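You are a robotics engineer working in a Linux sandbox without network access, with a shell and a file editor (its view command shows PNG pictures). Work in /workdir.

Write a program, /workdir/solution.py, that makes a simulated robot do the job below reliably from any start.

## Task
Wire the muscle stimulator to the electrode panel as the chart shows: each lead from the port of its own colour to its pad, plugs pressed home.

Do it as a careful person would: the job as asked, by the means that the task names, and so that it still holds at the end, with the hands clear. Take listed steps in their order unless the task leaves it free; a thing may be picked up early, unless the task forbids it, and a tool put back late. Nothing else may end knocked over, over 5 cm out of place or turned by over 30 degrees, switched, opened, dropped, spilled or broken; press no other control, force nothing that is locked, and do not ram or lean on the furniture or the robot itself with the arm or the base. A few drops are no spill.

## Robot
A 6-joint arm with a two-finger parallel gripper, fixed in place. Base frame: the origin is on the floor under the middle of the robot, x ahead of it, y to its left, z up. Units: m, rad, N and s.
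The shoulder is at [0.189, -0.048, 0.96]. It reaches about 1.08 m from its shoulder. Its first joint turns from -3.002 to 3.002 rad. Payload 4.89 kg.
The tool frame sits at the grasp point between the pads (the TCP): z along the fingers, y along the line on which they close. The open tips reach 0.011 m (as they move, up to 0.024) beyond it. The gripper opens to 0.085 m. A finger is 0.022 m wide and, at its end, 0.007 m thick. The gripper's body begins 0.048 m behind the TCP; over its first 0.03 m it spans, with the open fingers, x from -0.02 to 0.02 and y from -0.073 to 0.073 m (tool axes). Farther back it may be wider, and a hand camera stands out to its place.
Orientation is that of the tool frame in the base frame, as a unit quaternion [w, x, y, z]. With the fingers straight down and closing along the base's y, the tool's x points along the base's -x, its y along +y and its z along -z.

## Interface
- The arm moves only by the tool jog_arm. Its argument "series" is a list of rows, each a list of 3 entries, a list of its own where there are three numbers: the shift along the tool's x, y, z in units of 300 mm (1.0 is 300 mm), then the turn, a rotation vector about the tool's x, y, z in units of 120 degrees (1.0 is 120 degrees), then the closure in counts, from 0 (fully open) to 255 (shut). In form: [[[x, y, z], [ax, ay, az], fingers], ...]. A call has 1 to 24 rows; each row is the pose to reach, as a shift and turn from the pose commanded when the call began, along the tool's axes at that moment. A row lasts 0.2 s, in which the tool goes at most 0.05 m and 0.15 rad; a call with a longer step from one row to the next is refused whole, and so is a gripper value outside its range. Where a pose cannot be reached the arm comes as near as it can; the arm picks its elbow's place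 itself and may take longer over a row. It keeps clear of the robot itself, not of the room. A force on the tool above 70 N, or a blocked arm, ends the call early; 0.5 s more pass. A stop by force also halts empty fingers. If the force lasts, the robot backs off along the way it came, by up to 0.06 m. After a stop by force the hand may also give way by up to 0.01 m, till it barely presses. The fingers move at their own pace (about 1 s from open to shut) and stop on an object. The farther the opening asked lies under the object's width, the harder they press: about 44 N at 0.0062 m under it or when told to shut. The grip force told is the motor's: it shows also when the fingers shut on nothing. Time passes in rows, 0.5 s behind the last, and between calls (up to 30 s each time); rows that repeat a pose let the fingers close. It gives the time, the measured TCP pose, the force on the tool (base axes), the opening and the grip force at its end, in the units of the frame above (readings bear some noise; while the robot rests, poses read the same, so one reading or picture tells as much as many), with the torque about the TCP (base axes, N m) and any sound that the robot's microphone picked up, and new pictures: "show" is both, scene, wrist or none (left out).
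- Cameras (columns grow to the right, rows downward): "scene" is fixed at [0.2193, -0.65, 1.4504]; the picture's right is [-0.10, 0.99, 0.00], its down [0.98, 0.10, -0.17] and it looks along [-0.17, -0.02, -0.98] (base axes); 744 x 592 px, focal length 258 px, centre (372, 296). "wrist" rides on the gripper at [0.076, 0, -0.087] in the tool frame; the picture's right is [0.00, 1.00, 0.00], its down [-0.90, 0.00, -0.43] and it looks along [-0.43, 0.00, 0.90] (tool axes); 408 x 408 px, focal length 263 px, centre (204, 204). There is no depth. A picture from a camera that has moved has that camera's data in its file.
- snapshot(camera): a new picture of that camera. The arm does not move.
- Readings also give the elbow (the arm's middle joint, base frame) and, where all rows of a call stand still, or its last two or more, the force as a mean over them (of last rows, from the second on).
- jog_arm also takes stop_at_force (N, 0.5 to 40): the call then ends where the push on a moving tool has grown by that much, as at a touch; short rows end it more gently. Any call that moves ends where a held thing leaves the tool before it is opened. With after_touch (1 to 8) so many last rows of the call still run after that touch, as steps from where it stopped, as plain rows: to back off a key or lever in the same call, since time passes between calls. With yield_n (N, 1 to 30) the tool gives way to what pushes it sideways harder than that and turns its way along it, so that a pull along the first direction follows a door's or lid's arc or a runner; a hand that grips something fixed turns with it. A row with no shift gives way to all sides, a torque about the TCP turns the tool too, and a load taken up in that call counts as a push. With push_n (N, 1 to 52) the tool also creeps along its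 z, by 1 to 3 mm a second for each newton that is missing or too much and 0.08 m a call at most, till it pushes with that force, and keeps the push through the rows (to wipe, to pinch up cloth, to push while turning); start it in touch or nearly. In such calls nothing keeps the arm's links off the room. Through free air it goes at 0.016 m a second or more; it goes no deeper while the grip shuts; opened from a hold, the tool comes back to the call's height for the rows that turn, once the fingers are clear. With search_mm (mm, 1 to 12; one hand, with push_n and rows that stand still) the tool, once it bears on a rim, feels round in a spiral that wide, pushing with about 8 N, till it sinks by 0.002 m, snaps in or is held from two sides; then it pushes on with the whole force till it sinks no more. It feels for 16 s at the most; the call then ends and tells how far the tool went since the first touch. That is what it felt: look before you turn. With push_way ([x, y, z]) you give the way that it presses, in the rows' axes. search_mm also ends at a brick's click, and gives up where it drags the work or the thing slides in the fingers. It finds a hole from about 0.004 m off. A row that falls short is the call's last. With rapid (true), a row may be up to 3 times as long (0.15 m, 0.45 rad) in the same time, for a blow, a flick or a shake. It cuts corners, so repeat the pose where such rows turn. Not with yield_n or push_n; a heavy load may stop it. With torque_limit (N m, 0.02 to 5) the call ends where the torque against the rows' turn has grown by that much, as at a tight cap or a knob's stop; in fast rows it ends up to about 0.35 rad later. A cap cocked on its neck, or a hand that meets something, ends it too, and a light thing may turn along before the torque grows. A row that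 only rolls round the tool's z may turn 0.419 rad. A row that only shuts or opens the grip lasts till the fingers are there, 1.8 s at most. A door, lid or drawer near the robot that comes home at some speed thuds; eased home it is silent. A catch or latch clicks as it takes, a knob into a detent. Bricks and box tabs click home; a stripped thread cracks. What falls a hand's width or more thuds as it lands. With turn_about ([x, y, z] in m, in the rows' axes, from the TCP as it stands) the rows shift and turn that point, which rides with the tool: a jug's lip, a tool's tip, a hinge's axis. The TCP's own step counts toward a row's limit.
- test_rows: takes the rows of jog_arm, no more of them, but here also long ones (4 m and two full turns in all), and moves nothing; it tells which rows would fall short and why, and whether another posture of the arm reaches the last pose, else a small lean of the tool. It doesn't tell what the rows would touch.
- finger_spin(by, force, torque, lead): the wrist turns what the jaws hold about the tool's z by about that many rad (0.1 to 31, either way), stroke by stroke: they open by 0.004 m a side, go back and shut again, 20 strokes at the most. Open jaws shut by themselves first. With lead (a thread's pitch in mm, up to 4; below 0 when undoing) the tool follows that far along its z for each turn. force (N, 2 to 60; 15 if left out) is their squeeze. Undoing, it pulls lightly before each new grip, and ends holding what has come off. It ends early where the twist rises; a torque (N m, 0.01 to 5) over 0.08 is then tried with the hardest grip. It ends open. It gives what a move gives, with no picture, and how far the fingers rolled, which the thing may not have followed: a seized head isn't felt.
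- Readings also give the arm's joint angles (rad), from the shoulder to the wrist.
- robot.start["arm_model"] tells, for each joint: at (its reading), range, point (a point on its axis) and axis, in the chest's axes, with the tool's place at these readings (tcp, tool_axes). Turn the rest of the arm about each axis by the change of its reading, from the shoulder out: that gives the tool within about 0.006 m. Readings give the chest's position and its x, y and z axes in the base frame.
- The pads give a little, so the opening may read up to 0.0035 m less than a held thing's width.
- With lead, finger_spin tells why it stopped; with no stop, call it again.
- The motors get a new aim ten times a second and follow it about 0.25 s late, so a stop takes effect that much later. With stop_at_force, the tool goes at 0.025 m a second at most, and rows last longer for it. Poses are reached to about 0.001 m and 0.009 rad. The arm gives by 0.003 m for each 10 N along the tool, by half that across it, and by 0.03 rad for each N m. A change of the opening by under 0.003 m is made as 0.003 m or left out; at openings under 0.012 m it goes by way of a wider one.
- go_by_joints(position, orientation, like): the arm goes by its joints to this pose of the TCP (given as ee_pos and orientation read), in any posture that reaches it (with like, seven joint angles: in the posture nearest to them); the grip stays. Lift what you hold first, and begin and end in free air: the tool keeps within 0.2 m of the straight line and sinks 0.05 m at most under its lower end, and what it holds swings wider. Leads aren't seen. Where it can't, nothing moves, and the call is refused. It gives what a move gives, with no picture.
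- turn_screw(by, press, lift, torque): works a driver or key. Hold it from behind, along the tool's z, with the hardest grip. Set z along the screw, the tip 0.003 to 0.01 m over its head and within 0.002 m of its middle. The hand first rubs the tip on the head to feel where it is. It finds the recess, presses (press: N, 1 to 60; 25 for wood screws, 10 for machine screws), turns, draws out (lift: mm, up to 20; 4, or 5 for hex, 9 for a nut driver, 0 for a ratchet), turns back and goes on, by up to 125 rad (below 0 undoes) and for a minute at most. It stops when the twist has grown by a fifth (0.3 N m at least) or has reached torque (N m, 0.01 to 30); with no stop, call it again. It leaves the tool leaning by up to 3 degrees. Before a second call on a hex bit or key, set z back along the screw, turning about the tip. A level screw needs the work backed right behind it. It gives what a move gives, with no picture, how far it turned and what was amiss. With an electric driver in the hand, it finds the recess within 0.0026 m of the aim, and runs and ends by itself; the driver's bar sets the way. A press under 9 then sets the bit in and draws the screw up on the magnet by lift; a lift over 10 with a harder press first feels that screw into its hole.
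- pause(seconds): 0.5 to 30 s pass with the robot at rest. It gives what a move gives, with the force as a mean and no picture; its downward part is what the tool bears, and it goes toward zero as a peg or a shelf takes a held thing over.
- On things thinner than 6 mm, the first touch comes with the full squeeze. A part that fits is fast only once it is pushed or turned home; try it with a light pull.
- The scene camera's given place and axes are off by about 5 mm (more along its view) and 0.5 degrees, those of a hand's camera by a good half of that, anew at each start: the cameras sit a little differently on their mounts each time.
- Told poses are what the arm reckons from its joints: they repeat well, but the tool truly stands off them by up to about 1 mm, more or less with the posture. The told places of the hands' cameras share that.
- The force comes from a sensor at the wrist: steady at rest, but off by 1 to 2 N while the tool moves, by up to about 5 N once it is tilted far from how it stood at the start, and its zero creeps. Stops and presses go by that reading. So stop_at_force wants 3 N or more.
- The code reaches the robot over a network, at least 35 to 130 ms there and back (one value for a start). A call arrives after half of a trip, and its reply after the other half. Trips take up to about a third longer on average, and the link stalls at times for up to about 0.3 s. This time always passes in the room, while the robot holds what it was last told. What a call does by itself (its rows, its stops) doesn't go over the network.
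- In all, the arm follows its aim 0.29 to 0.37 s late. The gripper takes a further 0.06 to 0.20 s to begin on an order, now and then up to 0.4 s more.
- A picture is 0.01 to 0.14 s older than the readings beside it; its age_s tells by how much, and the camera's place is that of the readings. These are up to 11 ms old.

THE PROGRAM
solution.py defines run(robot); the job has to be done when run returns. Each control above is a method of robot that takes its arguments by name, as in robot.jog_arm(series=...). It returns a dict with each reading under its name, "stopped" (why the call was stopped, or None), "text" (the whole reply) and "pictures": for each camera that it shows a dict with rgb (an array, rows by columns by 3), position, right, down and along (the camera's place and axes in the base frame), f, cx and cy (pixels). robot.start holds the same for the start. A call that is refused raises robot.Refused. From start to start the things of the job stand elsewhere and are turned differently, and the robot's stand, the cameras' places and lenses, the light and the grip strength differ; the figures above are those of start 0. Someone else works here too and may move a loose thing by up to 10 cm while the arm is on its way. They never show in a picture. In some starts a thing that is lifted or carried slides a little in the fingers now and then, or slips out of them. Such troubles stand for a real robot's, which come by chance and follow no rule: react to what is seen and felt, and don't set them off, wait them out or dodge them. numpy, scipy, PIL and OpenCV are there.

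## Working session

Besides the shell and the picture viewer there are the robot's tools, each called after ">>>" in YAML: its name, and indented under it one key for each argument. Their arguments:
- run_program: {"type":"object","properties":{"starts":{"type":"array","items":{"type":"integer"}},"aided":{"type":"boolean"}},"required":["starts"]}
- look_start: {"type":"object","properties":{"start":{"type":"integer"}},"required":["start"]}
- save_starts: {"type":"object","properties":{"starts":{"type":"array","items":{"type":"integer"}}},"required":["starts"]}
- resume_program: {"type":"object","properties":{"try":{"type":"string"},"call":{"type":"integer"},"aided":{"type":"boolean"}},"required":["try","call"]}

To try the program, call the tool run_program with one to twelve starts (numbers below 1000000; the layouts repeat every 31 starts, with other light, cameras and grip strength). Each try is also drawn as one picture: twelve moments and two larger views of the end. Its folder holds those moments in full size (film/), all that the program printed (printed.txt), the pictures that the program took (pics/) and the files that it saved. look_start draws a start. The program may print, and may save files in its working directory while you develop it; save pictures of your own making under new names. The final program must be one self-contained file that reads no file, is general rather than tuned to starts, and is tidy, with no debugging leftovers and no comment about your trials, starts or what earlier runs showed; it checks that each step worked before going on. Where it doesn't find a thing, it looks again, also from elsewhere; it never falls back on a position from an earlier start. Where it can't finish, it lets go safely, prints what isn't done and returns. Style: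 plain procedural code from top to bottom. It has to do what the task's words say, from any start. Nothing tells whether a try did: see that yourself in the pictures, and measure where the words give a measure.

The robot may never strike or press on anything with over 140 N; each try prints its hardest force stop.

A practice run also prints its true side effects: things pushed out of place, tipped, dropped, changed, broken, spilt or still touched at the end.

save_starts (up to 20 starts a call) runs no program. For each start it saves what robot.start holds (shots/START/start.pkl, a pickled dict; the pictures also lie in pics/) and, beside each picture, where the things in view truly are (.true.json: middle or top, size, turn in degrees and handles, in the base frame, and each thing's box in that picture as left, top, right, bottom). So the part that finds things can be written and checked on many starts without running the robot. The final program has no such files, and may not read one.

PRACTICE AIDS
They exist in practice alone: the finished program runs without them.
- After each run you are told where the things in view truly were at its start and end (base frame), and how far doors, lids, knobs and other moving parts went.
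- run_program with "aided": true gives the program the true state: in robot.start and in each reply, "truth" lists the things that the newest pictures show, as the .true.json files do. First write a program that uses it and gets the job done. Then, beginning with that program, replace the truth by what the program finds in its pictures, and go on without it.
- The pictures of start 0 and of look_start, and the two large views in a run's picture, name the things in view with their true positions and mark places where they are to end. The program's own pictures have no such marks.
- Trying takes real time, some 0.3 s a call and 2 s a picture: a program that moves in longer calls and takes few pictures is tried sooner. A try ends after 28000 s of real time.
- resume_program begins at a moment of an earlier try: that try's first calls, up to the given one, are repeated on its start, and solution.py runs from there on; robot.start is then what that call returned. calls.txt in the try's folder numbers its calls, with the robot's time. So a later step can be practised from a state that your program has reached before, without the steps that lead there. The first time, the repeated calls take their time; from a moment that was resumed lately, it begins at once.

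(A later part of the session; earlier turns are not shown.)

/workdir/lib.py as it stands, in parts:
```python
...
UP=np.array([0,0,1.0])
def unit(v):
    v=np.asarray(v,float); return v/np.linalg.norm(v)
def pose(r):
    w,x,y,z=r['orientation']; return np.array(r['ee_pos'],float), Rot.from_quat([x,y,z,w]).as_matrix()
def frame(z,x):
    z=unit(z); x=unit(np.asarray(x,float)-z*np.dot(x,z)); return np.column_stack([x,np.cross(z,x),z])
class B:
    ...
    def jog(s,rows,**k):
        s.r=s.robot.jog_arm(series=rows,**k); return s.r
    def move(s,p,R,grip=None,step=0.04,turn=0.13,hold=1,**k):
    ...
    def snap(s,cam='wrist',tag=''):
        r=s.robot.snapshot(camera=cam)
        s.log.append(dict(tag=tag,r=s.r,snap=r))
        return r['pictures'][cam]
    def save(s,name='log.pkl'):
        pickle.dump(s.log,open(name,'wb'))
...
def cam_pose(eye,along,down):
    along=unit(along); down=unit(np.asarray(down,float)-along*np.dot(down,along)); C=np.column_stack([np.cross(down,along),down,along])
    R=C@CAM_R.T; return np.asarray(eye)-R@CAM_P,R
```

>>> run_program:
  starts: [16]
  aided: true

```text
start 16: the program ran to its end; ended at 10 s after 14 calls; force stops 0; side effects: none; picture: runs/004_start16/film.png
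truly, at the start (base frame, m): blue lead middle [0.342, -0.424, 0.744]; blue plug middle [0.342, -0.193, 0.747], turned -86.0 degrees; blue plug middle [0.312, -0.653, 0.747], turned -144.0 degrees; yellow lead middle [0.398, -0.581, 0.744]; yellow plug middle [0.451, -0.356, 0.747], turned 170.0 degrees; yellow plug middle [0.339, -0.805, 0.747], turned -142.0 degrees; green lead middle [0.332, -0.508, 0.743]; green plug middle [0.336, -0.277, 0.747], turned -65.0 degrees; green plug middle [0.33, -0.74, 0.747], turned -92.0 degrees; orange lead middle [0.373, -0.498, 0.743]; orange plug middle [0.376, -0.266, 0.747], turned -102.0 degrees; orange plug middle [0.371, -0.73, 0.747], turned -88.0 degrees; red lead middle [0.406, -0.541, 0.743]; red plug middle [0.411, -0.313, 0.747], turned -56.0 degrees; red plug middle [0.403, -0.771, 0.747], turned -131.0 degrees; muscle stimulator middle [0.545, -0.357, 0.762], turned -89.0 degrees
truly, at the end (base frame, m): blue lead middle [0.342, -0.424, 0.744]; blue plug middle [0.342, -0.193, 0.747], turned -86.0 degrees; blue plug middle [0.312, -0.653, 0.747], turned -144.0 degrees; yellow lead middle [0.398, -0.581, 0.744]; yellow plug middle [0.451, -0.356, 0.747], turned 170.0 degrees; yellow plug middle [0.339, -0.805, 0.747], turned -142.0 degrees; green lead middle [0.332, -0.508, 0.743]; green plug middle [0.336, -0.277, 0.747], turned -65.0 degrees; green plug middle [0.33, -0.74, 0.747], turned -92.0 degrees; orange lead middle [0.373, -0.498, 0.743]; orange plug middle [0.376, -0.266, 0.747], turned -102.0 degrees; orange plug middle [0.371, -0.73, 0.747], turned -88.0 degrees; red lead middle [0.406, -0.541, 0.743]; red plug middle [0.411, -0.313, 0.747], turned -56.0 degrees; red plug middle [0.403, -0.771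, 0.747], turned -131.0 degrees; muscle stimulator middle [0.545, -0.357, 0.762], turned -89.0 degrees
ead', 'centre': [0.342, -0.424, 0.744], 'corners': [[0.317, -0.632, 0.747], [0.317, -0.632, 0.747], [0.343, -0.215, 0.747], [0.343, -0.215, 0.747]], 'top_z': 0.747}, {'name': 'blue plug', 'centre': [0.342, -0.193, 0.747], 'size': [0.014, 0.014, 0.048], 'yaw': -86.0, 'tilt': 90, 'foot_top_z': [0.74, 0.754]}, {'name': 'blue plug', 'centre': [0.312, -0.653, 0.747], 'size': [0.014, 0.014, 0.048], 'yaw': -144.0, 'tilt': 90, 'foot_top_z': [0.74, 0.754]}, {'name': 'yellow lead', 'centre': [0.398, -0.581, 0.744], 'corners': [[0.345, -0.783, 0.747], [0.345, -0.783, 0.747], [0.449, -0.378, 0.747], [0.449, -0.378, 0.747]], 'top_z': 0.747}, {'name': 'yellow plug', 'centre': [0.451, -0.356, 0.747], 'size': [0.014, 0.014, 0.048], 'yaw': 170.0, 'tilt': 90, 'foot_top_z': [0.74, 0.754]}, {'name': 'yellow plug', 'centre': [0.339, -0.805, 0.747], 'size': [0.014, 0.014, 0.048], 'yaw': -142.0, 'tilt': 90, 'foot_top_z': [0.74, 0.754]}, {'name': 'green lead', 'centre': [0.332, -0.508, 0.743], 'corners': [[0.336, -0.298, 0.747], [0.33, -0.718, 0.747], [0.33, -0.718, 0.747], [0.336, -0.298, 0.747]], 'top_z': 0.747}, {'name': 'green plug', 'centre': [0.336, -0.277, 0.747], 'size': [0.014, 0.014, 0.048], 'yaw': -65.0, 'tilt': 90, 'foot_top_z': [0.74, 0.754]}, {'name': 'green plug', 'centre': [0.33, -0.74, 0.747], 'size': [0.014, 0.014, 0.048], 'yaw': -92.0, 'tilt': 90, 'foot_top_z': [0.74, 0.754]}, {'name': 'orange lead', 'centre': [0.373, -0.498, 0.743], 'corners': [[0.375, -0.288, 0.747], [0.371, -0.708, 0.747], [0.371, -0.708, 0.747], [0.375, -0.288, 0.747]], 'top_z': 0.747}, {'name': 'orange plug', 'centre': [0.376, -0.266, 0.747], 'size': [0.014, 0.014, 0.048], 'yaw': -102.0, 'tilt': 90, 'foot_top_z':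 [0.74, 0.754]}, {'name': 'orange plug', 'centre': [0.371, -0.73, 0.747], 'size': [0.014, 0.014, 0.048], 'yaw': -88.0, 'tilt': 90, 'foot_top_z': [0.74, 0.754]}, {'name': 'red lead', 'centre': [0.406, -0.541, 0.743], 'corners': [[0.406, -0.334, 0.747], [0.403, -0.749, 0.747], [0.403, -0.749, 0.747], [0.406, -0.334, 0.747]], 'top_z': 0.747}, {'name': 'red plug', 'centre': [0.411, -0.313, 0.747], 'size': [0.014, 0.014, 0.048], 'yaw': -56.0, 'tilt': 90, 'foot_top_z': [0.74, 0.754]}, {'name': 'red plug', 'centre': [0.403, -0.771, 0.747], 'size': [0.014, 0.014, 0.048], 'yaw': -131.0, 'tilt': 90, 'foot_top_z': [0.74, 0.754]}, {'name': 'muscle stimulator', 'centre': [0.545, -0.357, 0.762], 'size': [0.24, 0.09, 0.045], 'yaw': -89.0, 'tilt': 0, 'foot_top_z': [0.74, 0.785]}], 'pictures': {}}
```

```bash
cd /workdir; ls -R runs/004_start16 | head -40; cut -c1-400 runs/004_start16/printed.txt; cat runs/004_start16/calls.txt | cut -c1-200 | head -5
cat > mont.py <<'EOF'
import sys
from PIL import Image, ImageDraw
def mont(files,out,cols=3,scale=1.0):
    ims=[Image.open(f).convert('RGB') for f in files]
    ims=[i.resize((int(i.width*scale),int(i.height*scale)),Image.LANCZOS) for i in ims]
    w=max(i.width for i in ims);h=max(i.height for i in ims)
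    rows=(len(ims)+cols-1)//cols
    im=Image.new('RGB',(w*min(cols,len(ims)),h*rows))
    for k,(i,f) in enumerate(zip(ims,files)):
        ImageDraw.Draw(i).text((3,3),f.split('/')[-1],fill=(255,0,255))
        im.paste(i,((k%cols)*w,(k//cols)*h))
    im.save(out)
if __name__=='__main__':
    mont(sys.argv[3:],'v/a.png',int(sys.argv[1]),float(sys.argv[2]))
EOF
python3 mont.py 3 1.2 $(ls runs/004_start16/pics/*wrist.png | tail -6)
```

```text
runs/004_start16:
calls.txt
film
film.png
log.pkl
pics
printed.txt
solution.py

runs/004_start16/film:
00_0s.png
01_0s.png
02_0s.png
03_6s.png
04_6s.png
05_6s.png
06_6s.png
07_6s.png
08_6s.png
09_10s.png
10_10s.png
11_10s.png

runs/004_start16/pics:
000_scene.json
000_scene.png
000_wrist.json
000_wrist.png
003_wrist.json
003_wrist.png
006_wrist.json
006_wrist.png
008_wrist.json
008_wrist.png
010_wrist.json
010_wrist.png
012_wrist.json
012_wrist.png
014_wrist.json
014_wrist.png
/workdir/runs/004_start16 ['Refused', 'start']
[ 0.3689 -0.5     1.0888] [ 0.446  -0.4104  1.0714] [-2.58172275e-01  8.70940857e-05  1.14098987e+00] 2.163513422012329
0.39870476722717285
[ 0.4801 -0.357   0.9062] [ 0.447  -0.4105  1.0703] [-0.31811902 -0.0854279   1.11539079] 0.46067261695861816
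0.45027709007263184
[ 0.4801 -0.62    0.9062] [ 0.4491 -0.4116  1.0683] [-0.31811902 -0.0854279   1.11539079] 0.6683945655822754
0.3726198673248291
[ 0.3289 -0.3     0.8688] [ 0.4492 -0.4095  1.0664] [-0.26207032  0.00281337  1.12945617] 0.4260437488555908
0.35739636421203613
[ 0.3289 -0.7     0.8688] [ 0.4489 -0.4106  1.0663] [-0.26207032  0.00281337  1.12945617] 0.7885076999664307
0.3779106140136719
[ 0.4794 -0.5     0.9661] [ 0.4511 -0.4114  1.0645] [-0.81716597 -0.89134643  0.88272217] 0.749319314956665
0.38861632347106934
clock: 9.7
ee_pos: [0.4511, -0.4114, 1.0645]
orientation: [0.005, 0.815, -0.547, 0.193]
force: [1.6, 0.5, 1.2]
moment: [-0.02, 0.27, -0.07]
finger_gap: 0.0852
grip_force: 0.1
joint angles: [-1.133, -0.01, 0.0, 1.92, 2.25, 1.382, -3.06]
elbow: [0.0642, 0.0071, 1.3851]
out of reach, approached as far as the arm can: row 1 (row 1: joint 6 at its end (1 is at the shoulder); short by 0.01 m and 0.122 rad)
joints allow a turn about the tool's z of: [6.109, 0.0]
chest position: [0.0, -0.0001, 0.96]
chest axes: [[1.0, 0.0, 0.0], [0.0, 1.0, 0.0], [0.0, 0.0, 1.0]]
taken
dict_keys(['stopped', 'text', 'taken', 'truth', 'pictures'])
{'stopped': None, 'text': 'would fall short: row 1, 2 (row 1: joint 6 at its end (1 is at the shoulder); short by 0.045 m and 0.017 rad; no clear posture reaches the last pose from here)', 'would fall short': 'row 1, 2 (row 1: joint 6 at its end (1 is at the shoulder); short by 0.045 m and 0.017 rad; no clear posture reaches the last pose from here)', 'truth': [{'name': 'blue lead', 'centre': [0.3
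1 4.0 s jog_arm
2 4.9 s jog_arm
3 5.0 s snapshot
4 5.8 s jog_arm
5 5.9 s snapshot
```

View /workdir/v/a.png

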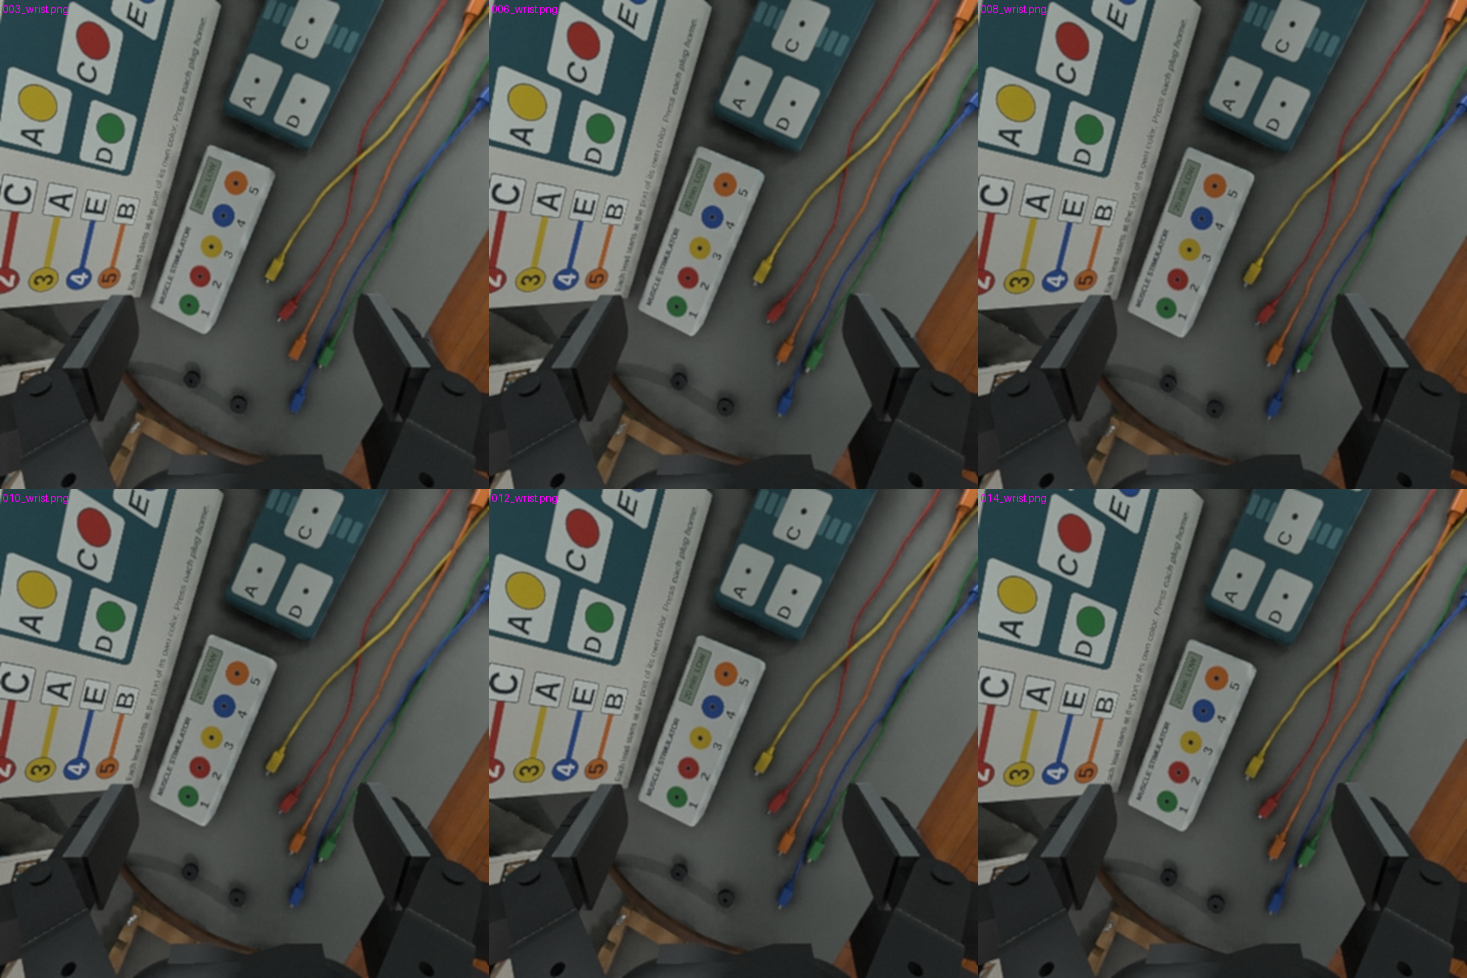

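```bash
cd /workdir; cat >> lib.py <<'EOF'

BASE=np.array([0.06,0,0.96]); UPPER,FORE,SIDE,W5,TOOL=0.425,0.392,0.134,0.1,0.242
LO=np.array([-2.967,-1.658,0.035,-1.152,-2.967,-3.054]); HI=np.array([2.967,1.955,2.862,4.765,2.967,3.054])
def ik(p,R):
    z=R[:,2]; W=p-TOOL*z-BASE; r=np.hypot(W[0],W[1])
    if r<SIDE+0.02: return None
    q0=np.arctan2(W[1],W[0])-np.arcsin(SIDE/r)
    e=np.array([np.cos(q0),np.sin(q0),0]); n=np.array([-e[1],e[0],0])
    m=unit(np.cross(z,n)); q4=np.arccos(z@n)
    q5=np.arctan2(R[:,0]@np.cross(z,-m),R[:,0]@-m)
    P=W-W5*m; r,h=P@e,P[2]
    c=(r*r+h*h-UPPER**2-FORE**2)/(2*UPPER*FORE)
    if abs(c)>1: return None
    q2=np.arccos(c); q1=np.arctan2(r,h)-np.arctan2(FORE*np.sin(q2),UPPER+FORE*c)
    q3=q1+q2+np.arctan2(m[2],m@e)
    return np.array([q0,q1,q2,q3,q4,q5])
def fk(q):
    e=np.array([np.cos(q[0]),np.sin(q[0]),0]); n=np.array([-e[1],e[0],0])
    th=q[1]+q[2]; ph=q[3]-th
    m=np.cos(ph)*e+np.sin(ph)*UP
    W=BASE+SIDE*n+UPPER*(np.sin(q[1])*e+np.cos(q[1])*UP)+FORE*(np.sin(th)*e+np.cos(th)*UP)+W5*m
    z=np.cos(q[4])*n+np.sin(q[4])*np.cross(n,m)
    x=-np.cos(q[5])*m-np.sin(q[5])*np.cross(z,m)
    return W+TOOL*z,np.column_stack([x,np.cross(z,x),z])
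def goto(b,p,R,grip=None,**k):
    """straight TCP line, wrist joints interpolated"""
    if grip is not None: b.grip=grip
    p0,R0=pose(b.r); qa=ik(p0,R0); qb=ik(p,R)
    if qb is None or (qb<LO).any() or (qb>HI).any(): print('unreachable',p,qb); return None
    N=200; path=[(p0+(p-p0)*t,fk(qa+(qb-qa)*t)[1]) for t in np.linspace(0,1,N+1)]
    cost=np.cumsum([0]+[max(np.linalg.norm(path[i+1][0]-path[i][0])/0.04,Rot.from_matrix(path[i][1].T@path[i+1][1]).magnitude()/0.13) for i in range(N)])
    n=max(1,int(np.ceil(cost[-1]))); pts=[path[min(N,np.searchsorted(cost,cost[-1]*i/n-1e-9))] for i in range(1,n+1)]+[(p,R)]
    while pts:
        p0,R0=pose(b.r); part,pts=pts[:20],pts[20:]
        b.jog([[list(R0.T@(a-p0)/0.3),list(Rot.from_matrix(R0.T@A).as_rotvec()/np.radians(120)),b.grip] for a,A in part],**k)
        if b.r['stopped'] or 'out of reach' in b.r['text']: print('STOP',b.r['text']); break
    return b.r
EOF
python3 -c "
from lib import *
for s in range(0,31,4):
    d=pickle.load(open(f'shots/{s}/start.pkl','rb')); p,R=pose(d); q=ik(p,R); print((q-np.delete(d['joint angles'],2)).round(3), (fk(q)[0]-p).round(5), np.abs(fk(q)[1]-R).max().round(6))
"
cat > solution.py <<'EOF'
import sys,os; sys.path.insert(0,'/workdir')
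from lib import *
def run(robot):
    b=B(robot)
    sc=robot.start['pictures']['scene']
    c=sc['position']+0.33*sc['along']
    # side views of the gripper
    for xdir,grip in [(-sc['right'],205),(-np.cross(UP,sc['right']),205),(-np.cross(UP,sc['right']),170)]:
        z=unit(-UP*0.7-0.7*np.cross(UP,sc['right']))
        R=frame(z,xdir); p=c+0.07*z
        r=goto(b,p,R,grip=grip); b.move(p,R,hold=4); print(b.r['finger_gap'],pose(b.r)[0]-p)
        b.snap('scene'); b.snap('wrist')
    b.grip=0
    for eye,along in [((0.6,-0.42,1.2),(0.0,0,-1)),((0.72,-0.52,1.02),(0,-0.1,-1)),((0.46,-0.52,1.02),(0,-0.1,-1)),((0.8,-0.36,0.98),(0,0,-1)),((0.4,-0.36,0.98),(0,0,-1)),((0.58,-0.35,1.05),(0,-1,-0.6))]:
        p,R=cam_pose(eye,along,(0,-1,0) if along[2]==-1 else (0,-1,0))
        if along[2]!=-1: p,R=cam_pose(eye,along,(0,1,0))
        t=time.time()
        r=goto(b,p,R); print(p.round(4),pose(b.r)[0],Rot.from_matrix(R.T@pose(b.r)[1]).as_rotvec(),time.time()-t); 
        b.snap()
    b.save()
EOF
```

```text
[ 0.001 -0.001 -0.     0.001 -0.     0.001] [-0. -0.  0.] 0.0
[ 0.001  0.     0.001  0.001 -0.001 -0.001] [0. 0. 0.] 0.0
[ 0.001  0.    -0.     0.     0.001 -0.001] [ 0. -0.  0.] 0.0
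[-0.  0. -0. -0. -0. -0.] [0. 0. 0.] 0.0
[ 0.001 -0.    -0.     0.001 -0.001 -0.001] [ 0. -0. -0.] 0.0
[-0.001 -0.    -0.002 -0.    -0.    -0.001] [0. 0. 0.] 0.0
[ 0.001  0.    -0.001 -0.001 -0.001  0.001] [-0.  0.  0.] 0.0
[-0.     0.    -0.    -0.     0.001 -0.   ] [-0. -0. -0.] 0.0
```

>>> run_program:
  starts: [28]

```text
start 28: the program ran to its end; ended at 35 s after 25 calls; force stops 0; side effects: none; picture: runs/005_start28/film.png
truly, at the start (base frame, m): blue lead middle [0.679, -0.308, 0.743]; blue plug middle [0.911, -0.319, 0.747], turned -91.0 degrees; blue plug middle [0.448, -0.297, 0.747], turned 98.0 degrees; yellow lead middle [0.598, -0.317, 0.744]; yellow plug middle [0.83, -0.303, 0.747], turned -168.0 degrees; yellow plug middle [0.367, -0.324, 0.747], turned 122.0 degrees; green lead middle [0.6, -0.355, 0.743]; green plug middle [0.832, -0.355, 0.747], turned -154.0 degrees; green plug middle [0.368, -0.355, 0.747], turned 169.0 degrees; orange lead middle [0.526, -0.441, 0.744]; orange plug middle [0.753, -0.401, 0.747], turned 140.0 degrees; orange plug middle [0.299, -0.449, 0.747], turned -125.0 degrees; red lead middle [0.64, -0.432, 0.743]; red plug middle [0.871, -0.432, 0.747], turned -119.0 degrees; red plug middle [0.41, -0.418, 0.747], turned -97.0 degrees; back electrode panel middle [0.463, -0.561, 0.756], turned -173.0 degrees
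truly, at the end (base frame, m): blue lead middle [0.679, -0.308, 0.743]; blue plug middle [0.911, -0.319, 0.747], turned -91.0 degrees; blue plug middle [0.448, -0.297, 0.747], turned 98.0 degrees; yellow lead middle [0.598, -0.317, 0.744]; yellow plug middle [0.83, -0.303, 0.747], turned -168.0 degrees; yellow plug middle [0.367, -0.324, 0.747], turned 122.0 degrees; green lead middle [0.6, -0.355, 0.743]; green plug middle [0.832, -0.355, 0.747], turned -154.0 degrees; green plug middle [0.368, -0.355, 0.747], turned 169.0 degrees; orange lead middle [0.526, -0.441, 0.744]; orange plug middle [0.753, -0.401, 0.747], turned 140.0 degrees; orange plug middle [0.299, -0.449, 0.747], turned -125.0 degrees; red lead middle [0.64, -0.432, 0.743]; red plug middle [0.871, -0.432, 0.747], turned -119.0 degrees; red plug middle [0.41, -0.418, 0.747], turned -97.0 degrees; muscle stimulator middle [0.731, -0.505, 0.762], turned 179.0 degrees
0.0163 [ 5.04850572e-04 -6.26209934e-04  2.60845238e-05]
0.0163 [ 1.04850572e-04 -2.26209934e-04  2.60845238e-05]
0.0284 [ 0.00050485  0.00067379 -0.00017392]
[ 0.6    -0.4511  1.0888] [ 0.5994 -0.4512  1.0886] [-0.00288879 -0.00172811 -0.00645186] 2.512024402618408
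unreachable [ 0.72       -0.56205796  0.91240758] None
[ 0.72   -0.5621  0.9124] [ 0.5994 -0.4512  1.0886] [-0.00320788  0.09794013 -0.00630246] 0.000732421875
[ 0.46   -0.5621  0.9124] [ 0.4596 -0.5608  0.9129] [0.00672206 0.00281958 0.0026079 ] 0.9194977283477783
[ 0.8    -0.3911  0.8688] [ 0.8005 -0.3926  0.8694] [-0.00551839 -0.0058677  -0.00124865] 1.194878101348877
[ 0.4    -0.3911  0.8688] [ 0.4    -0.3909  0.8694] [-0.00231516  0.00409999  0.0038251 ] 1.291945457458496
[ 0.58   -0.4294  0.9661] [ 0.5798 -0.4304  0.9663] [ 0.00304524 -0.00169659  0.00085613] 3.1965465545654297
```

```bash
cd /workdir; ls runs/005_start28/pics/*.png | tr '\n' ' '; python3 mont.py 3 0.9 $(ls runs/005_start28/pics/*scene.png | tail -3); cp v/a.png v/b.png; python3 mont.py 3 1.3 $(ls runs/005_start28/pics/*wrist.png | tail -9 | sed -n '2p;4p;6,9p')
```

```text
runs/005_start28/pics/000_scene.png runs/005_start28/pics/000_wrist.png runs/005_start28/pics/003_scene.png runs/005_start28/pics/004_wrist.png runs/005_start28/pics/008_scene.png runs/005_start28/pics/009_wrist.png runs/005_start28/pics/012_scene.png runs/005_start28/pics/013_wrist.png runs/005_start28/pics/017_wrist.png runs/005_start28/pics/018_wrist.png runs/005_start28/pics/020_wrist.png runs/005_start28/pics/023_wrist.png runs/005_start28/pics/025_wrist.png runs/005_start28/pics/029_wrist.png 
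```

View /workdir/v/b.png

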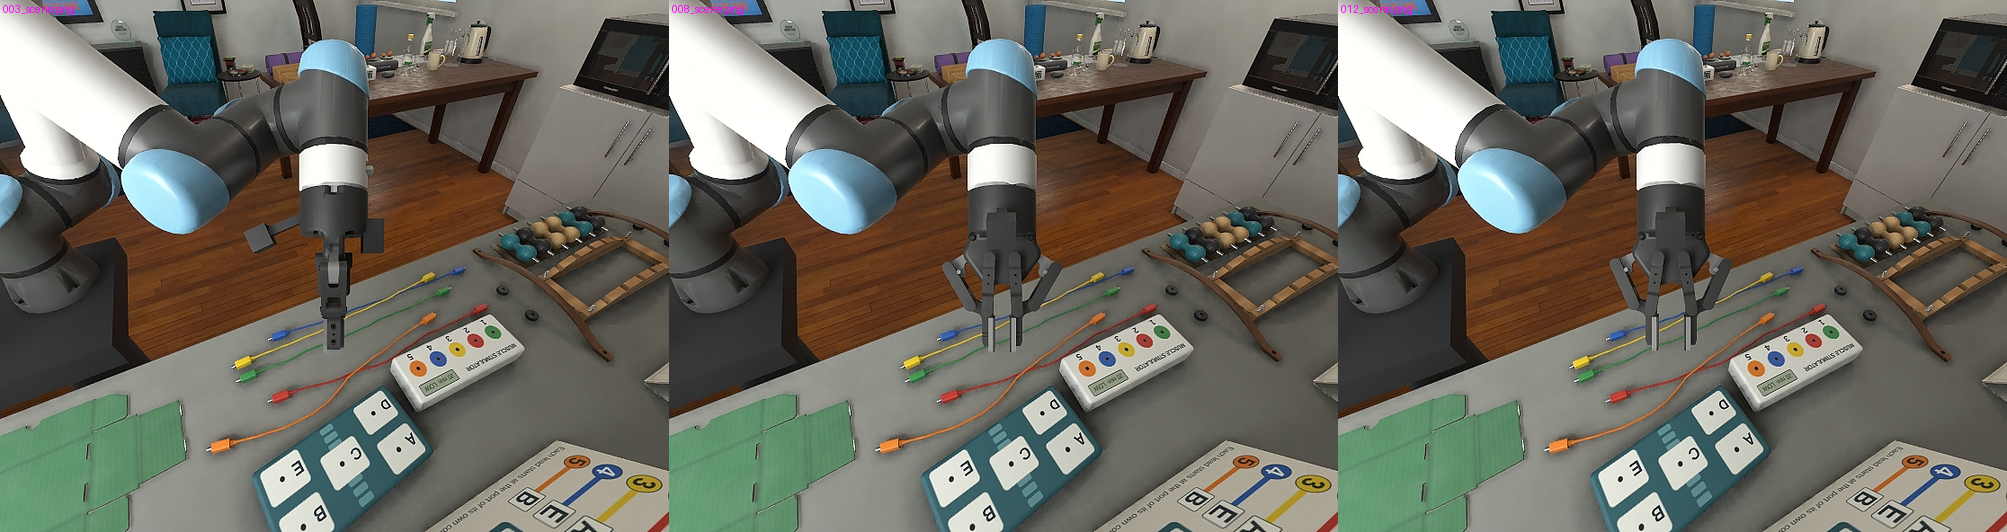

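View /workdir/v/a.png

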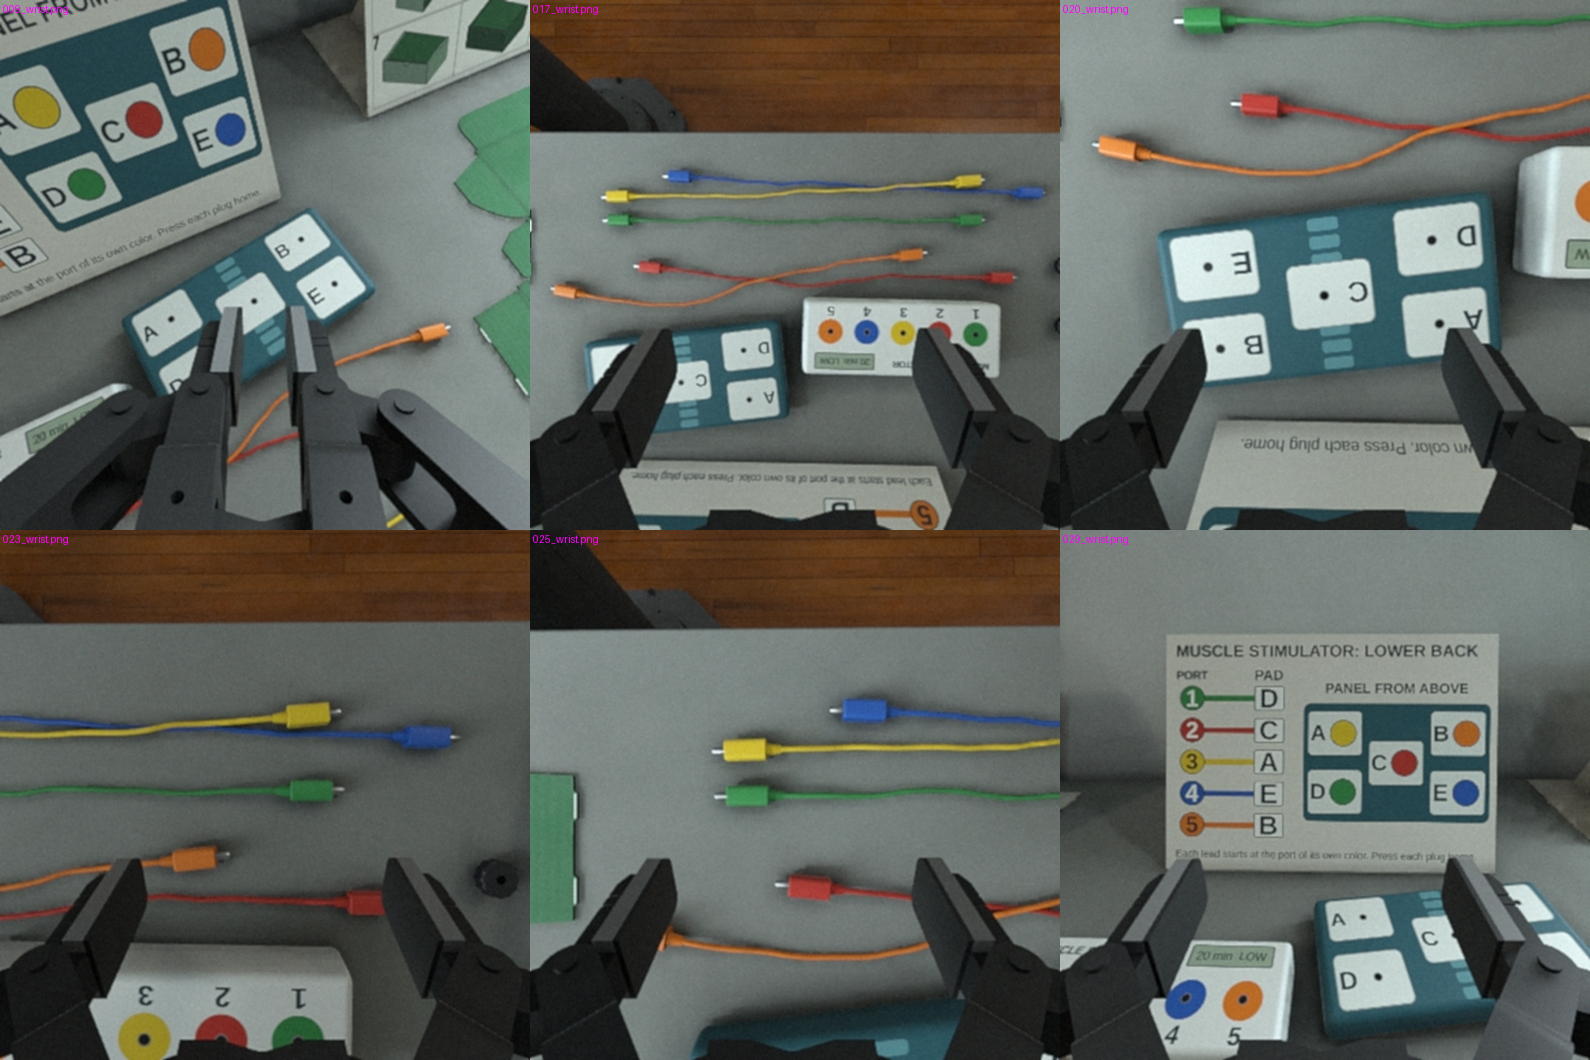

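```bash
cd /workdir; cat >> lib.py <<'EOF'
def project(pic,P):
    d=np.asarray(P,float)-pic['position']; z=d@pic['along']
    return np.stack([pic['cx']+pic['f']*(d@pic['right'])/z,pic['cy']+pic['f']*(d@pic['down'])/z],-1)
def rectify(pic,origin,ex,ey,xs,ys):
    import cv2
    X,Y=np.meshgrid(xs,ys); P=origin+X[...,None]*ex+Y[...,None]*ey
    uv=(project(pic,P)-0.5).astype(np.float32)
    return cv2.remap(pic['rgb'],uv[...,0],uv[...,1],cv2.INTER_CUBIC)
def grid(im,xs,ys,step=0.01):
    import cv2
    im=im.copy(); o=im.copy()
    for v in np.arange(np.ceil(xs.min()/step),xs.max()/step):
        i=int(np.argmin(abs(xs-v*step))); cv2.line(o,(i,0),(i,im.shape[0]),(255,255,0),1)
        if v%2==0: cv2.putText(im,str(int(round(v*step*1000))),(i+1,10),0,0.33,(255,0,255),1);cv2.putText(o,str(int(round(v*step*1000))),(i+1,10),0,0.33,(255,0,255),1)
    for v in np.arange(np.ceil(ys.min()/step),ys.max()/step):
        i=int(np.argmin(abs(ys-v*step))); cv2.line(o,(0,i),(im.shape[1],i),(255,255,0),1)
        if v%2==0: cv2.putText(im,str(int(round(v*step*1000))),(1,i-1),0,0.33,(255,0,255),1);cv2.putText(o,str(int(round(v*step*1000))),(1,i-1),0,0.33,(255,0,255),1)
    return cv2.addWeighted(im,0.75,o,0.25,0)
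EOF
python3 -c "
from lib import *
from PIL import Image
L=pickle.load(open('runs/005_start28/log.pkl','rb'))
out=[]
for i,ax in ((0,0),(2,1)):
    p,R=pose(L[i]['r']); pic=L[i]['snap']['pictures']['scene']
    xs=np.arange(-0.09,0.12,0.0004); ys=np.arange(-0.16,0.04,0.0004)
    im=rectify(pic,p,R[:,ax],R[:,2],xs,ys); im=(255*(im/255.)**0.6).astype(np.uint8)
    out.append(grid(im,xs,ys))
pic=L[-2]['snap']['pictures']['wrist']
xs=np.arange(-0.04,0.04,0.00016); ys=np.arange(-0.04,0.04,0.00016)[:500]
out.append(grid(rectify(pic,np.array([0.368,-0.34,0.747]),np.array([1,0,0]),np.array([0,-1,0]),xs,ys),xs,ys,0.005))
Image.fromarray(np.hstack([o[:500] for o in out])).save('v/a.png')
"
```

```text
(no output)
```

View /workdir/v/a.png

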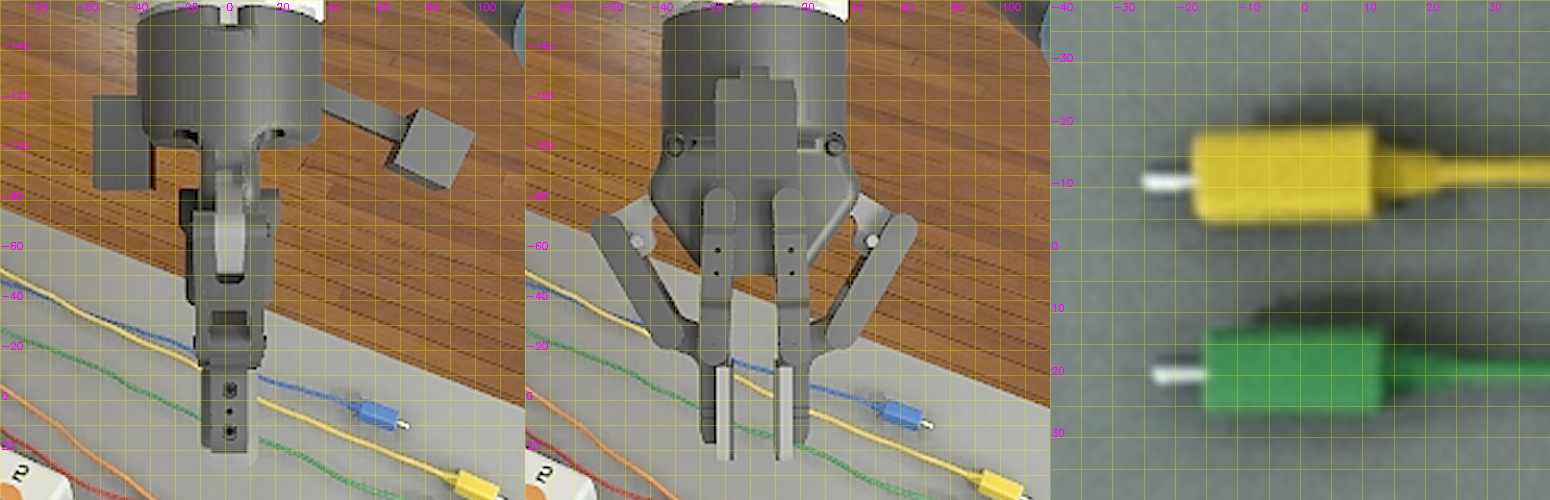

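```bash
cd /workdir; python3 -c "
from lib import *
from PIL import Image
L=pickle.load(open('runs/005_start28/log.pkl','rb'))
L4=pickle.load(open('runs/004_start16/log.pkl','rb'))
out=[]
for pic,c,yaw in ((L4[0]['snap']['pictures']['wrist'],(0.545,-0.357,0.785),-89),(L[8]['snap']['pictures']['wrist'],(0.463,-0.561,0.772),-173)):
    a=np.radians(yaw); ex=np.array([np.cos(a),np.sin(a),0]); ey=np.cross(UP,ex)
    xs=np.arange(-0.14,0.14,0.00035); ys=np.arange(-0.08,0.08,0.00035)
    out.append(grid(rectify(pic,np.array(c),ex,-ey,xs,ys),xs,ys))
Image.fromarray(np.hstack(out)).save('v/a.png')
"
```

```text
(no output)
```

View /workdir/v/a.png

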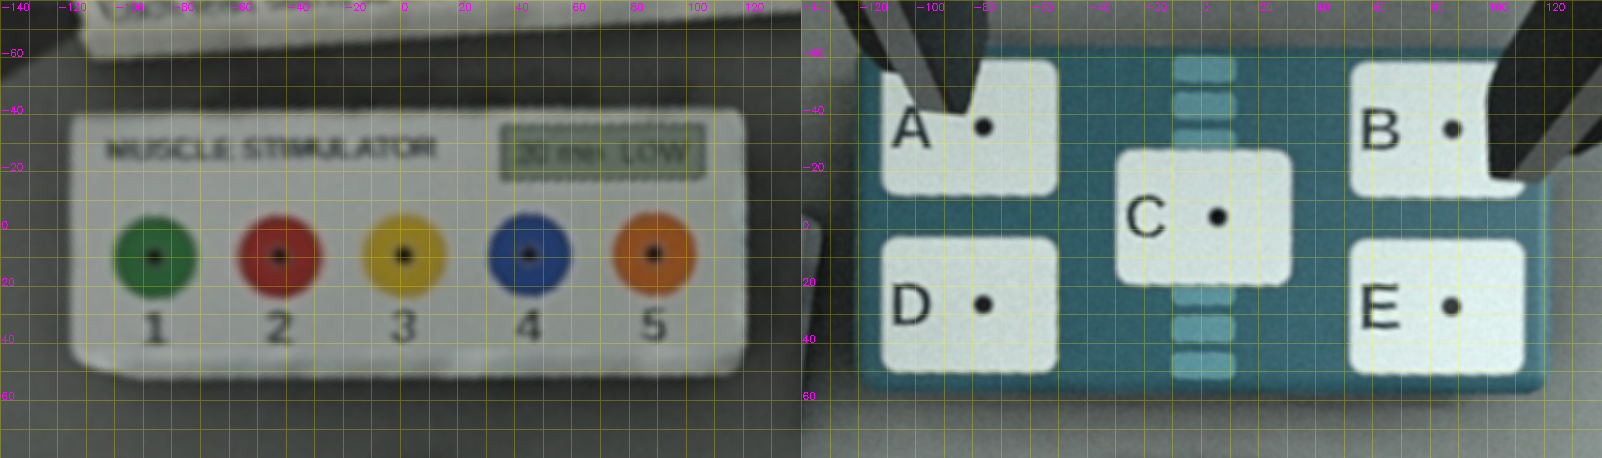

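```bash
cd /workdir; cat > solution.py <<'EOF'
import sys,os; sys.path.insert(0,'/workdir')
from lib import *
AL=np.radians(45)
def plugs(truth,col):
    lead=[t for t in truth if t['name']==col+' lead'][0]; C=np.array(lead['corners'])
    out=[]
    for t in truth:
        if t['name']==col+' plug':
            c=np.array(t['centre']); k=C[np.argmin(np.linalg.norm(C-c,axis=1))]; d=c-k; d[2]=0
            out.append((c,unit(d),t))
    return out
def pick(b,c,d):
    R=frame(np.cos(AL)*d-np.sin(AL)*UP,UP)
    p=c+0.016*d-0.029*d; p[2]=0.74+0.0267
    goto(b,p+0.08*UP,R,grip=170); b.snap()
    goto(b,p+0.02*UP,R); b.snap()
    b.move(p,R,stop_at_force=8); print('at',pose(b.r)[0]-p,b.r['force'])
    b.snap()
    b.grip=255; b.jog([[[0,0,0],[0,0,0],255]]); print('gap',b.r['finger_gap'],b.r['grip_force'],b.r['force'])
    goto(b,p+0.10*UP,R); print('gap',b.r['finger_gap'],b.r['grip_force'],b.r['force']); b.snap(); b.snap('scene')
    return R.T@np.array(0.037*d-0.0197*UP)
def insert(b,tip,s,h):
    R=frame(-np.cos(AL)*UP-np.sin(AL)*h,h)
    p=s-R@tip
    goto(b,p+0.06*UP,R); b.snap(); b.snap('scene')
    goto(b,p+0.005*UP,R); b.move(p+0.005*UP,R); b.snap()
    print('before',b.r['force'],pose(b.r)[0]-p)
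    r=b.move(p-0.012*UP,R,stop_at_force=4); print(r['text'][:900].split('joint')[0],pose(b.r)[0]-p); b.snap()
    r=b.jog([[[0,0,0],[0,0,0],255]]*5,push_n=25,search_mm=5,push_way=list(R.T@-UP)); print(r['text'].split('truth')[0][:900],pose(b.r)[0]-p); b.snap()
    b.grip=170; b.jog([[[0,0,0],[0,0,0],170]]); print(b.r['force'],pose(b.r)[0]-p); b.snap()
    goto(b,p+0.08*h+0.08*UP,R); b.snap(); b.snap('scene')
def run(robot):
    b=B(robot)
    u=np.array([-1,0.017,0]); v=np.cross(UP,u)
    a=np.radians(-173); u2=np.array([np.cos(a),np.sin(a),0]); v2=np.cross(UP,u2)
    c,d,t=min(plugs(robot.start['truth'],'orange'),key=lambda x:x[0]@u)
    tip=pick(b,c,d)
    insert(b,tip,np.array([0.731,-0.505,0.785])+0.088*u-0.006*v,-v)
    truth=b.log[-1]['snap']['truth']; print([t for t in truth if 'orange' in t['name']])
    c,d,t=max(plugs(truth,'orange'),key=lambda x:x[0]@u)
    goto(b,np.array([0.5,-0.35,0.95]),frame(-UP,-v))
    tip=pick(b,c,d)
    insert(b,tip,np.array([0.463,-0.561,0.772])+0.087*u2+0.031*v2,-v)
    truth=b.log[-1]['snap']['truth']; print([t for t in truth if 'orange' in t['name']])
    b.save()
EOF
```

```text
(no output)
```

>>> run_program:
  starts: [28]
  aided: true

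```text
start 28: the program ran to its end; ended at 55 s after 52 calls; force stops 0; side effects: none; picture: runs/006_start28/film.png
truly, at the start (base frame, m): blue lead middle [0.679, -0.308, 0.743]; blue plug middle [0.911, -0.319, 0.747], turned -91.0 degrees; blue plug middle [0.448, -0.297, 0.747], turned 98.0 degrees; yellow lead middle [0.598, -0.317, 0.744]; yellow plug middle [0.83, -0.303, 0.747], turned -168.0 degrees; yellow plug middle [0.367, -0.324, 0.747], turned 122.0 degrees; green lead middle [0.6, -0.355, 0.743]; green plug middle [0.832, -0.355, 0.747], turned -154.0 degrees; green plug middle [0.368, -0.355, 0.747], turned 169.0 degrees; orange lead middle [0.526, -0.441, 0.744]; orange plug middle [0.753, -0.401, 0.747], turned 140.0 degrees; orange plug middle [0.299, -0.449, 0.747], turned -125.0 degrees; red lead middle [0.64, -0.432, 0.743]; red plug middle [0.871, -0.432, 0.747], turned -119.0 degrees; red plug middle [0.41, -0.418, 0.747], turned -97.0 degrees; back electrode panel middle [0.463, -0.561, 0.756], turned -173.0 degrees
truly, at the end (base frame, m): blue lead middle [0.679, -0.308, 0.743]; blue plug middle [0.911, -0.319, 0.747], turned -91.0 degrees; blue plug middle [0.448, -0.297, 0.747], turned 98.0 degrees; yellow lead middle [0.598, -0.317, 0.744]; yellow plug middle [0.83, -0.303, 0.747], turned -168.0 degrees; green lead middle [0.6, -0.355, 0.743]; green plug middle [0.832, -0.355, 0.747], turned -154.0 degrees; orange lead middle [0.511, -0.578, 0.886]; orange plug middle [0.643, -0.495, 0.799], turned -92.0 degrees; orange plug middle [0.38, -0.601, 0.786], turned 89.0 degrees; red lead middle [0.64, -0.432, 0.743]; red plug middle [0.871, -0.432, 0.747], turned -135.0 degrees; red plug middle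 [0.41, -0.418, 0.747], turned -154.0 degrees; back electrode panel middle [0.463, -0.561, 0.756], turned -173.0 degrees; green mailer left inner wall middle [0.214, -0.391, 0.741], turned to 0.0 degrees (shut 90.0, open 0.0); green mailer left wall top middle [0.18, -0.391, 0.741], turned to 0.0 degrees (shut 90.0, open 0.0)
truly, parts that move: green mailer left inner wall turns from 90 (shut) to 0 (open) degrees: 0 at the start, 0 to 0 on the way, 0 at the end; green mailer left wall top turns from 90 (shut) to 0 (open) degrees: 0 at the start, 0 to 0 on the way, 0 at the end; green mailer left back ear turns from 90 (shut) to 0 (open) degrees: 0 at the start, 0 to 0 on the way, 0 at the end
0.0, 1.0, 0.0], [0.0, 0.0, 1.0]]
heard: snap
stopped in row 5: it sank and bears again, or is held from two sides; the commanded pose is now the measured one [ 0.0003631   0.00250417 -0.01069858]
[0.6, 0.0, 2.6] [ 0.0001631   0.00240417 -0.01149858]
[{'name': 'orange lead', 'centre': [0.505, -0.504, 0.805], 'corners': [[0.331, -0.452, 0.747], [0.331, -0.452, 0.747], [0.6, -0.534, 0.87], [0.643, -0.494, 0.825]], 'top_z': 0.871}, {'name': 'orange plug', 'centre': [0.643, -0.495, 0.799], 'size': [0.014, 0.014, 0.048], 'yaw': -92.0, 'tilt': 1, 'foot_top_z': [0.775, 0.823]}, {'name': 'orange plug', 'centre': [0.309, -0.45, 0.747], 'size': [0.014, 0.014, 0.048], 'yaw': 82.0, 'tilt': 90, 'foot_top_z': [0.74, 0.754]}]
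at [-2.46611684e-04 -3.23035301e-04 -1.00000000e-04] [0.1, -0.9, 0.7]
gap 0.0136 36.8 [-0.1, -1.2, 1.0]
gap 0.0136 37.2 [0.4, -0.9, -0.4]
before [0.4, -0.3, 1.5] [0.00083867 0.00017174 0.00530142]
STOP stopped in row 1: the force on the tool changed by as much as was asked; the commanded pose now lies on the row's line, as far along as the tool got
clock: 48.0
ee_pos: [0.3803, -0.5829, 0.8086]
orientation: [0.268, 0.66, 0.646, -0.276]
force: [0.4, -0.5, 0.9]
moment: [0.06, 0.08, -0.09]
finger_gap: 0.0136
grip_force: 36.7
 [-0.00046133 -0.00022826 -0.00039858]
clock: 52.0
ee_pos: [0.3805, -0.5817, 0.798]
orientation: [0.287, 0.651, 0.638, -0.294]
force: [1.3, -1.3, 2.7]
mean force: [0.07, 1.15, 11.09]
moment: [0.12, 0.07, -0.09]
finger_gap: 0.0136
grip_force: 36.4
joint angles: [-1.152, 0.792, 0.0, 2.025, 3.611, 1.897, 0.3]
elbow: [0.1891, -0.2739, 1.2579]
joints allow a turn about the tool's z of: [2.618, -3.316]
the tool went since the first touch: [0.0002, 0.0009, -0.0082]
chest position: [0.0001, 0.0001, 0.9601]
chest axes: [[1.0, 0.0, 0.0], [0.0, 1.0, 0.0], [0.0, 0.0, 1.0]]
heard: snap
stopped in row 5: it sank and bears again, or is held from two sides; the commanded pose is now the measured one [-0.00026133  0.00097174 -0.01099858]
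[0.7, 0.0, 1.7] [-0.00026133  0.00097174 -0.01099858]
[{'name': 'orange lead', 'centre': [0.511, -0.578, 0.886], 'corners': [[0.643, -0.494, 0.825], [0.38, -0.6, 0.812], [0.393, -0.611, 0.87], [0.643, -0.495, 0.838]], 'top_z': 0.923}, {'name': 'orange plug', 'centre': [0.643, -0.495, 0.799], 'size': [0.014, 0.014, 0.048], 'yaw': -92.0, 'tilt': 1, 'foot_top_z': [0.776, 0.823]}, {'name': 'orange plug', 'centre': [0.38, -0.601, 0.786], 'size': [0.014, 0.014, 0.048], 'yaw': 89.0, 'tilt': 1, 'foot_top_z': [0.762, 0.81]}]
```

```bash
cd /workdir; head -32 runs/006_start28/printed.txt | cut -c1-220 | grep -v -e chest -e elbow -e joint; python3 mont.py 3 0.85 $(ls runs/006_start28/pics/*scene.png | tail -6); cp v/a.png v/b.png; python3 mont.py 5 0.95 $(ls runs/006_start28/pics/*wrist.png | sed -n '2,11p')
```

```text
at [0.00044661 0.00027696 0.0002    ] [0.2, 1.2, 0.1]
gap 0.0136 36.7 [0.2, 1.0, 0.3]
gap 0.0136 37.1 [0.1, 0.1, -0.4]
before [1.3, -0.3, 1.8] [-0.0005369   0.00080417  0.00500142]
STOP stopped in row 1: the force on the tool changed by as much as was asked; the commanded pose now lies on the row's line, as far along as the tool got
clock: 21.1
ee_pos: [0.6438, -0.4765, 0.8227]
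orientation: [0.269, 0.662, 0.645, -0.271]
force: [1.2, 1.4, 1.8]
moment: [0.2, 0.09, -0.1]
finger_gap: 0.0136
grip_force: 37.1
 [0.0003631  0.00130417 0.00070142]
clock: 25.0
ee_pos: [0.6438, -0.4753, 0.8113]
orientation: [0.29, 0.653, 0.634, -0.295]
force: [2.5, -1.0, 3.3]
mean force: [0.51, 2.37, 11.41]
moment: [0.25, 0.06, -0.11]
finger_gap: 0.0136
grip_force: 36.9
the tool went since the first touch: [0.0002, 0.0014, -0.0091]
heard: snap
stopped in row 5: it sank and bears again, or is held from two sides; the commanded pose is now the measured one [ 0.0003631   0.00250417 -0.01069858]
[0.6, 0.0, 2.6] [ 0.0001631   0.00240417 -0.01149858]
[{'name': 'orange lead', 'centre': [0.505, -0.504, 0.805], 'corners': [[0.331, -0.452, 0.747], [0.331, -0.452, 0.747], [0.6, -0.534, 0.87], [0.643, -0.494, 0.825]], 'top_z': 0.871}, {'name': 'orange plug', 'centre': [0.6
at [-2.46611684e-04 -3.23035301e-04 -1.00000000e-04] [0.1, -0.9, 0.7]
```

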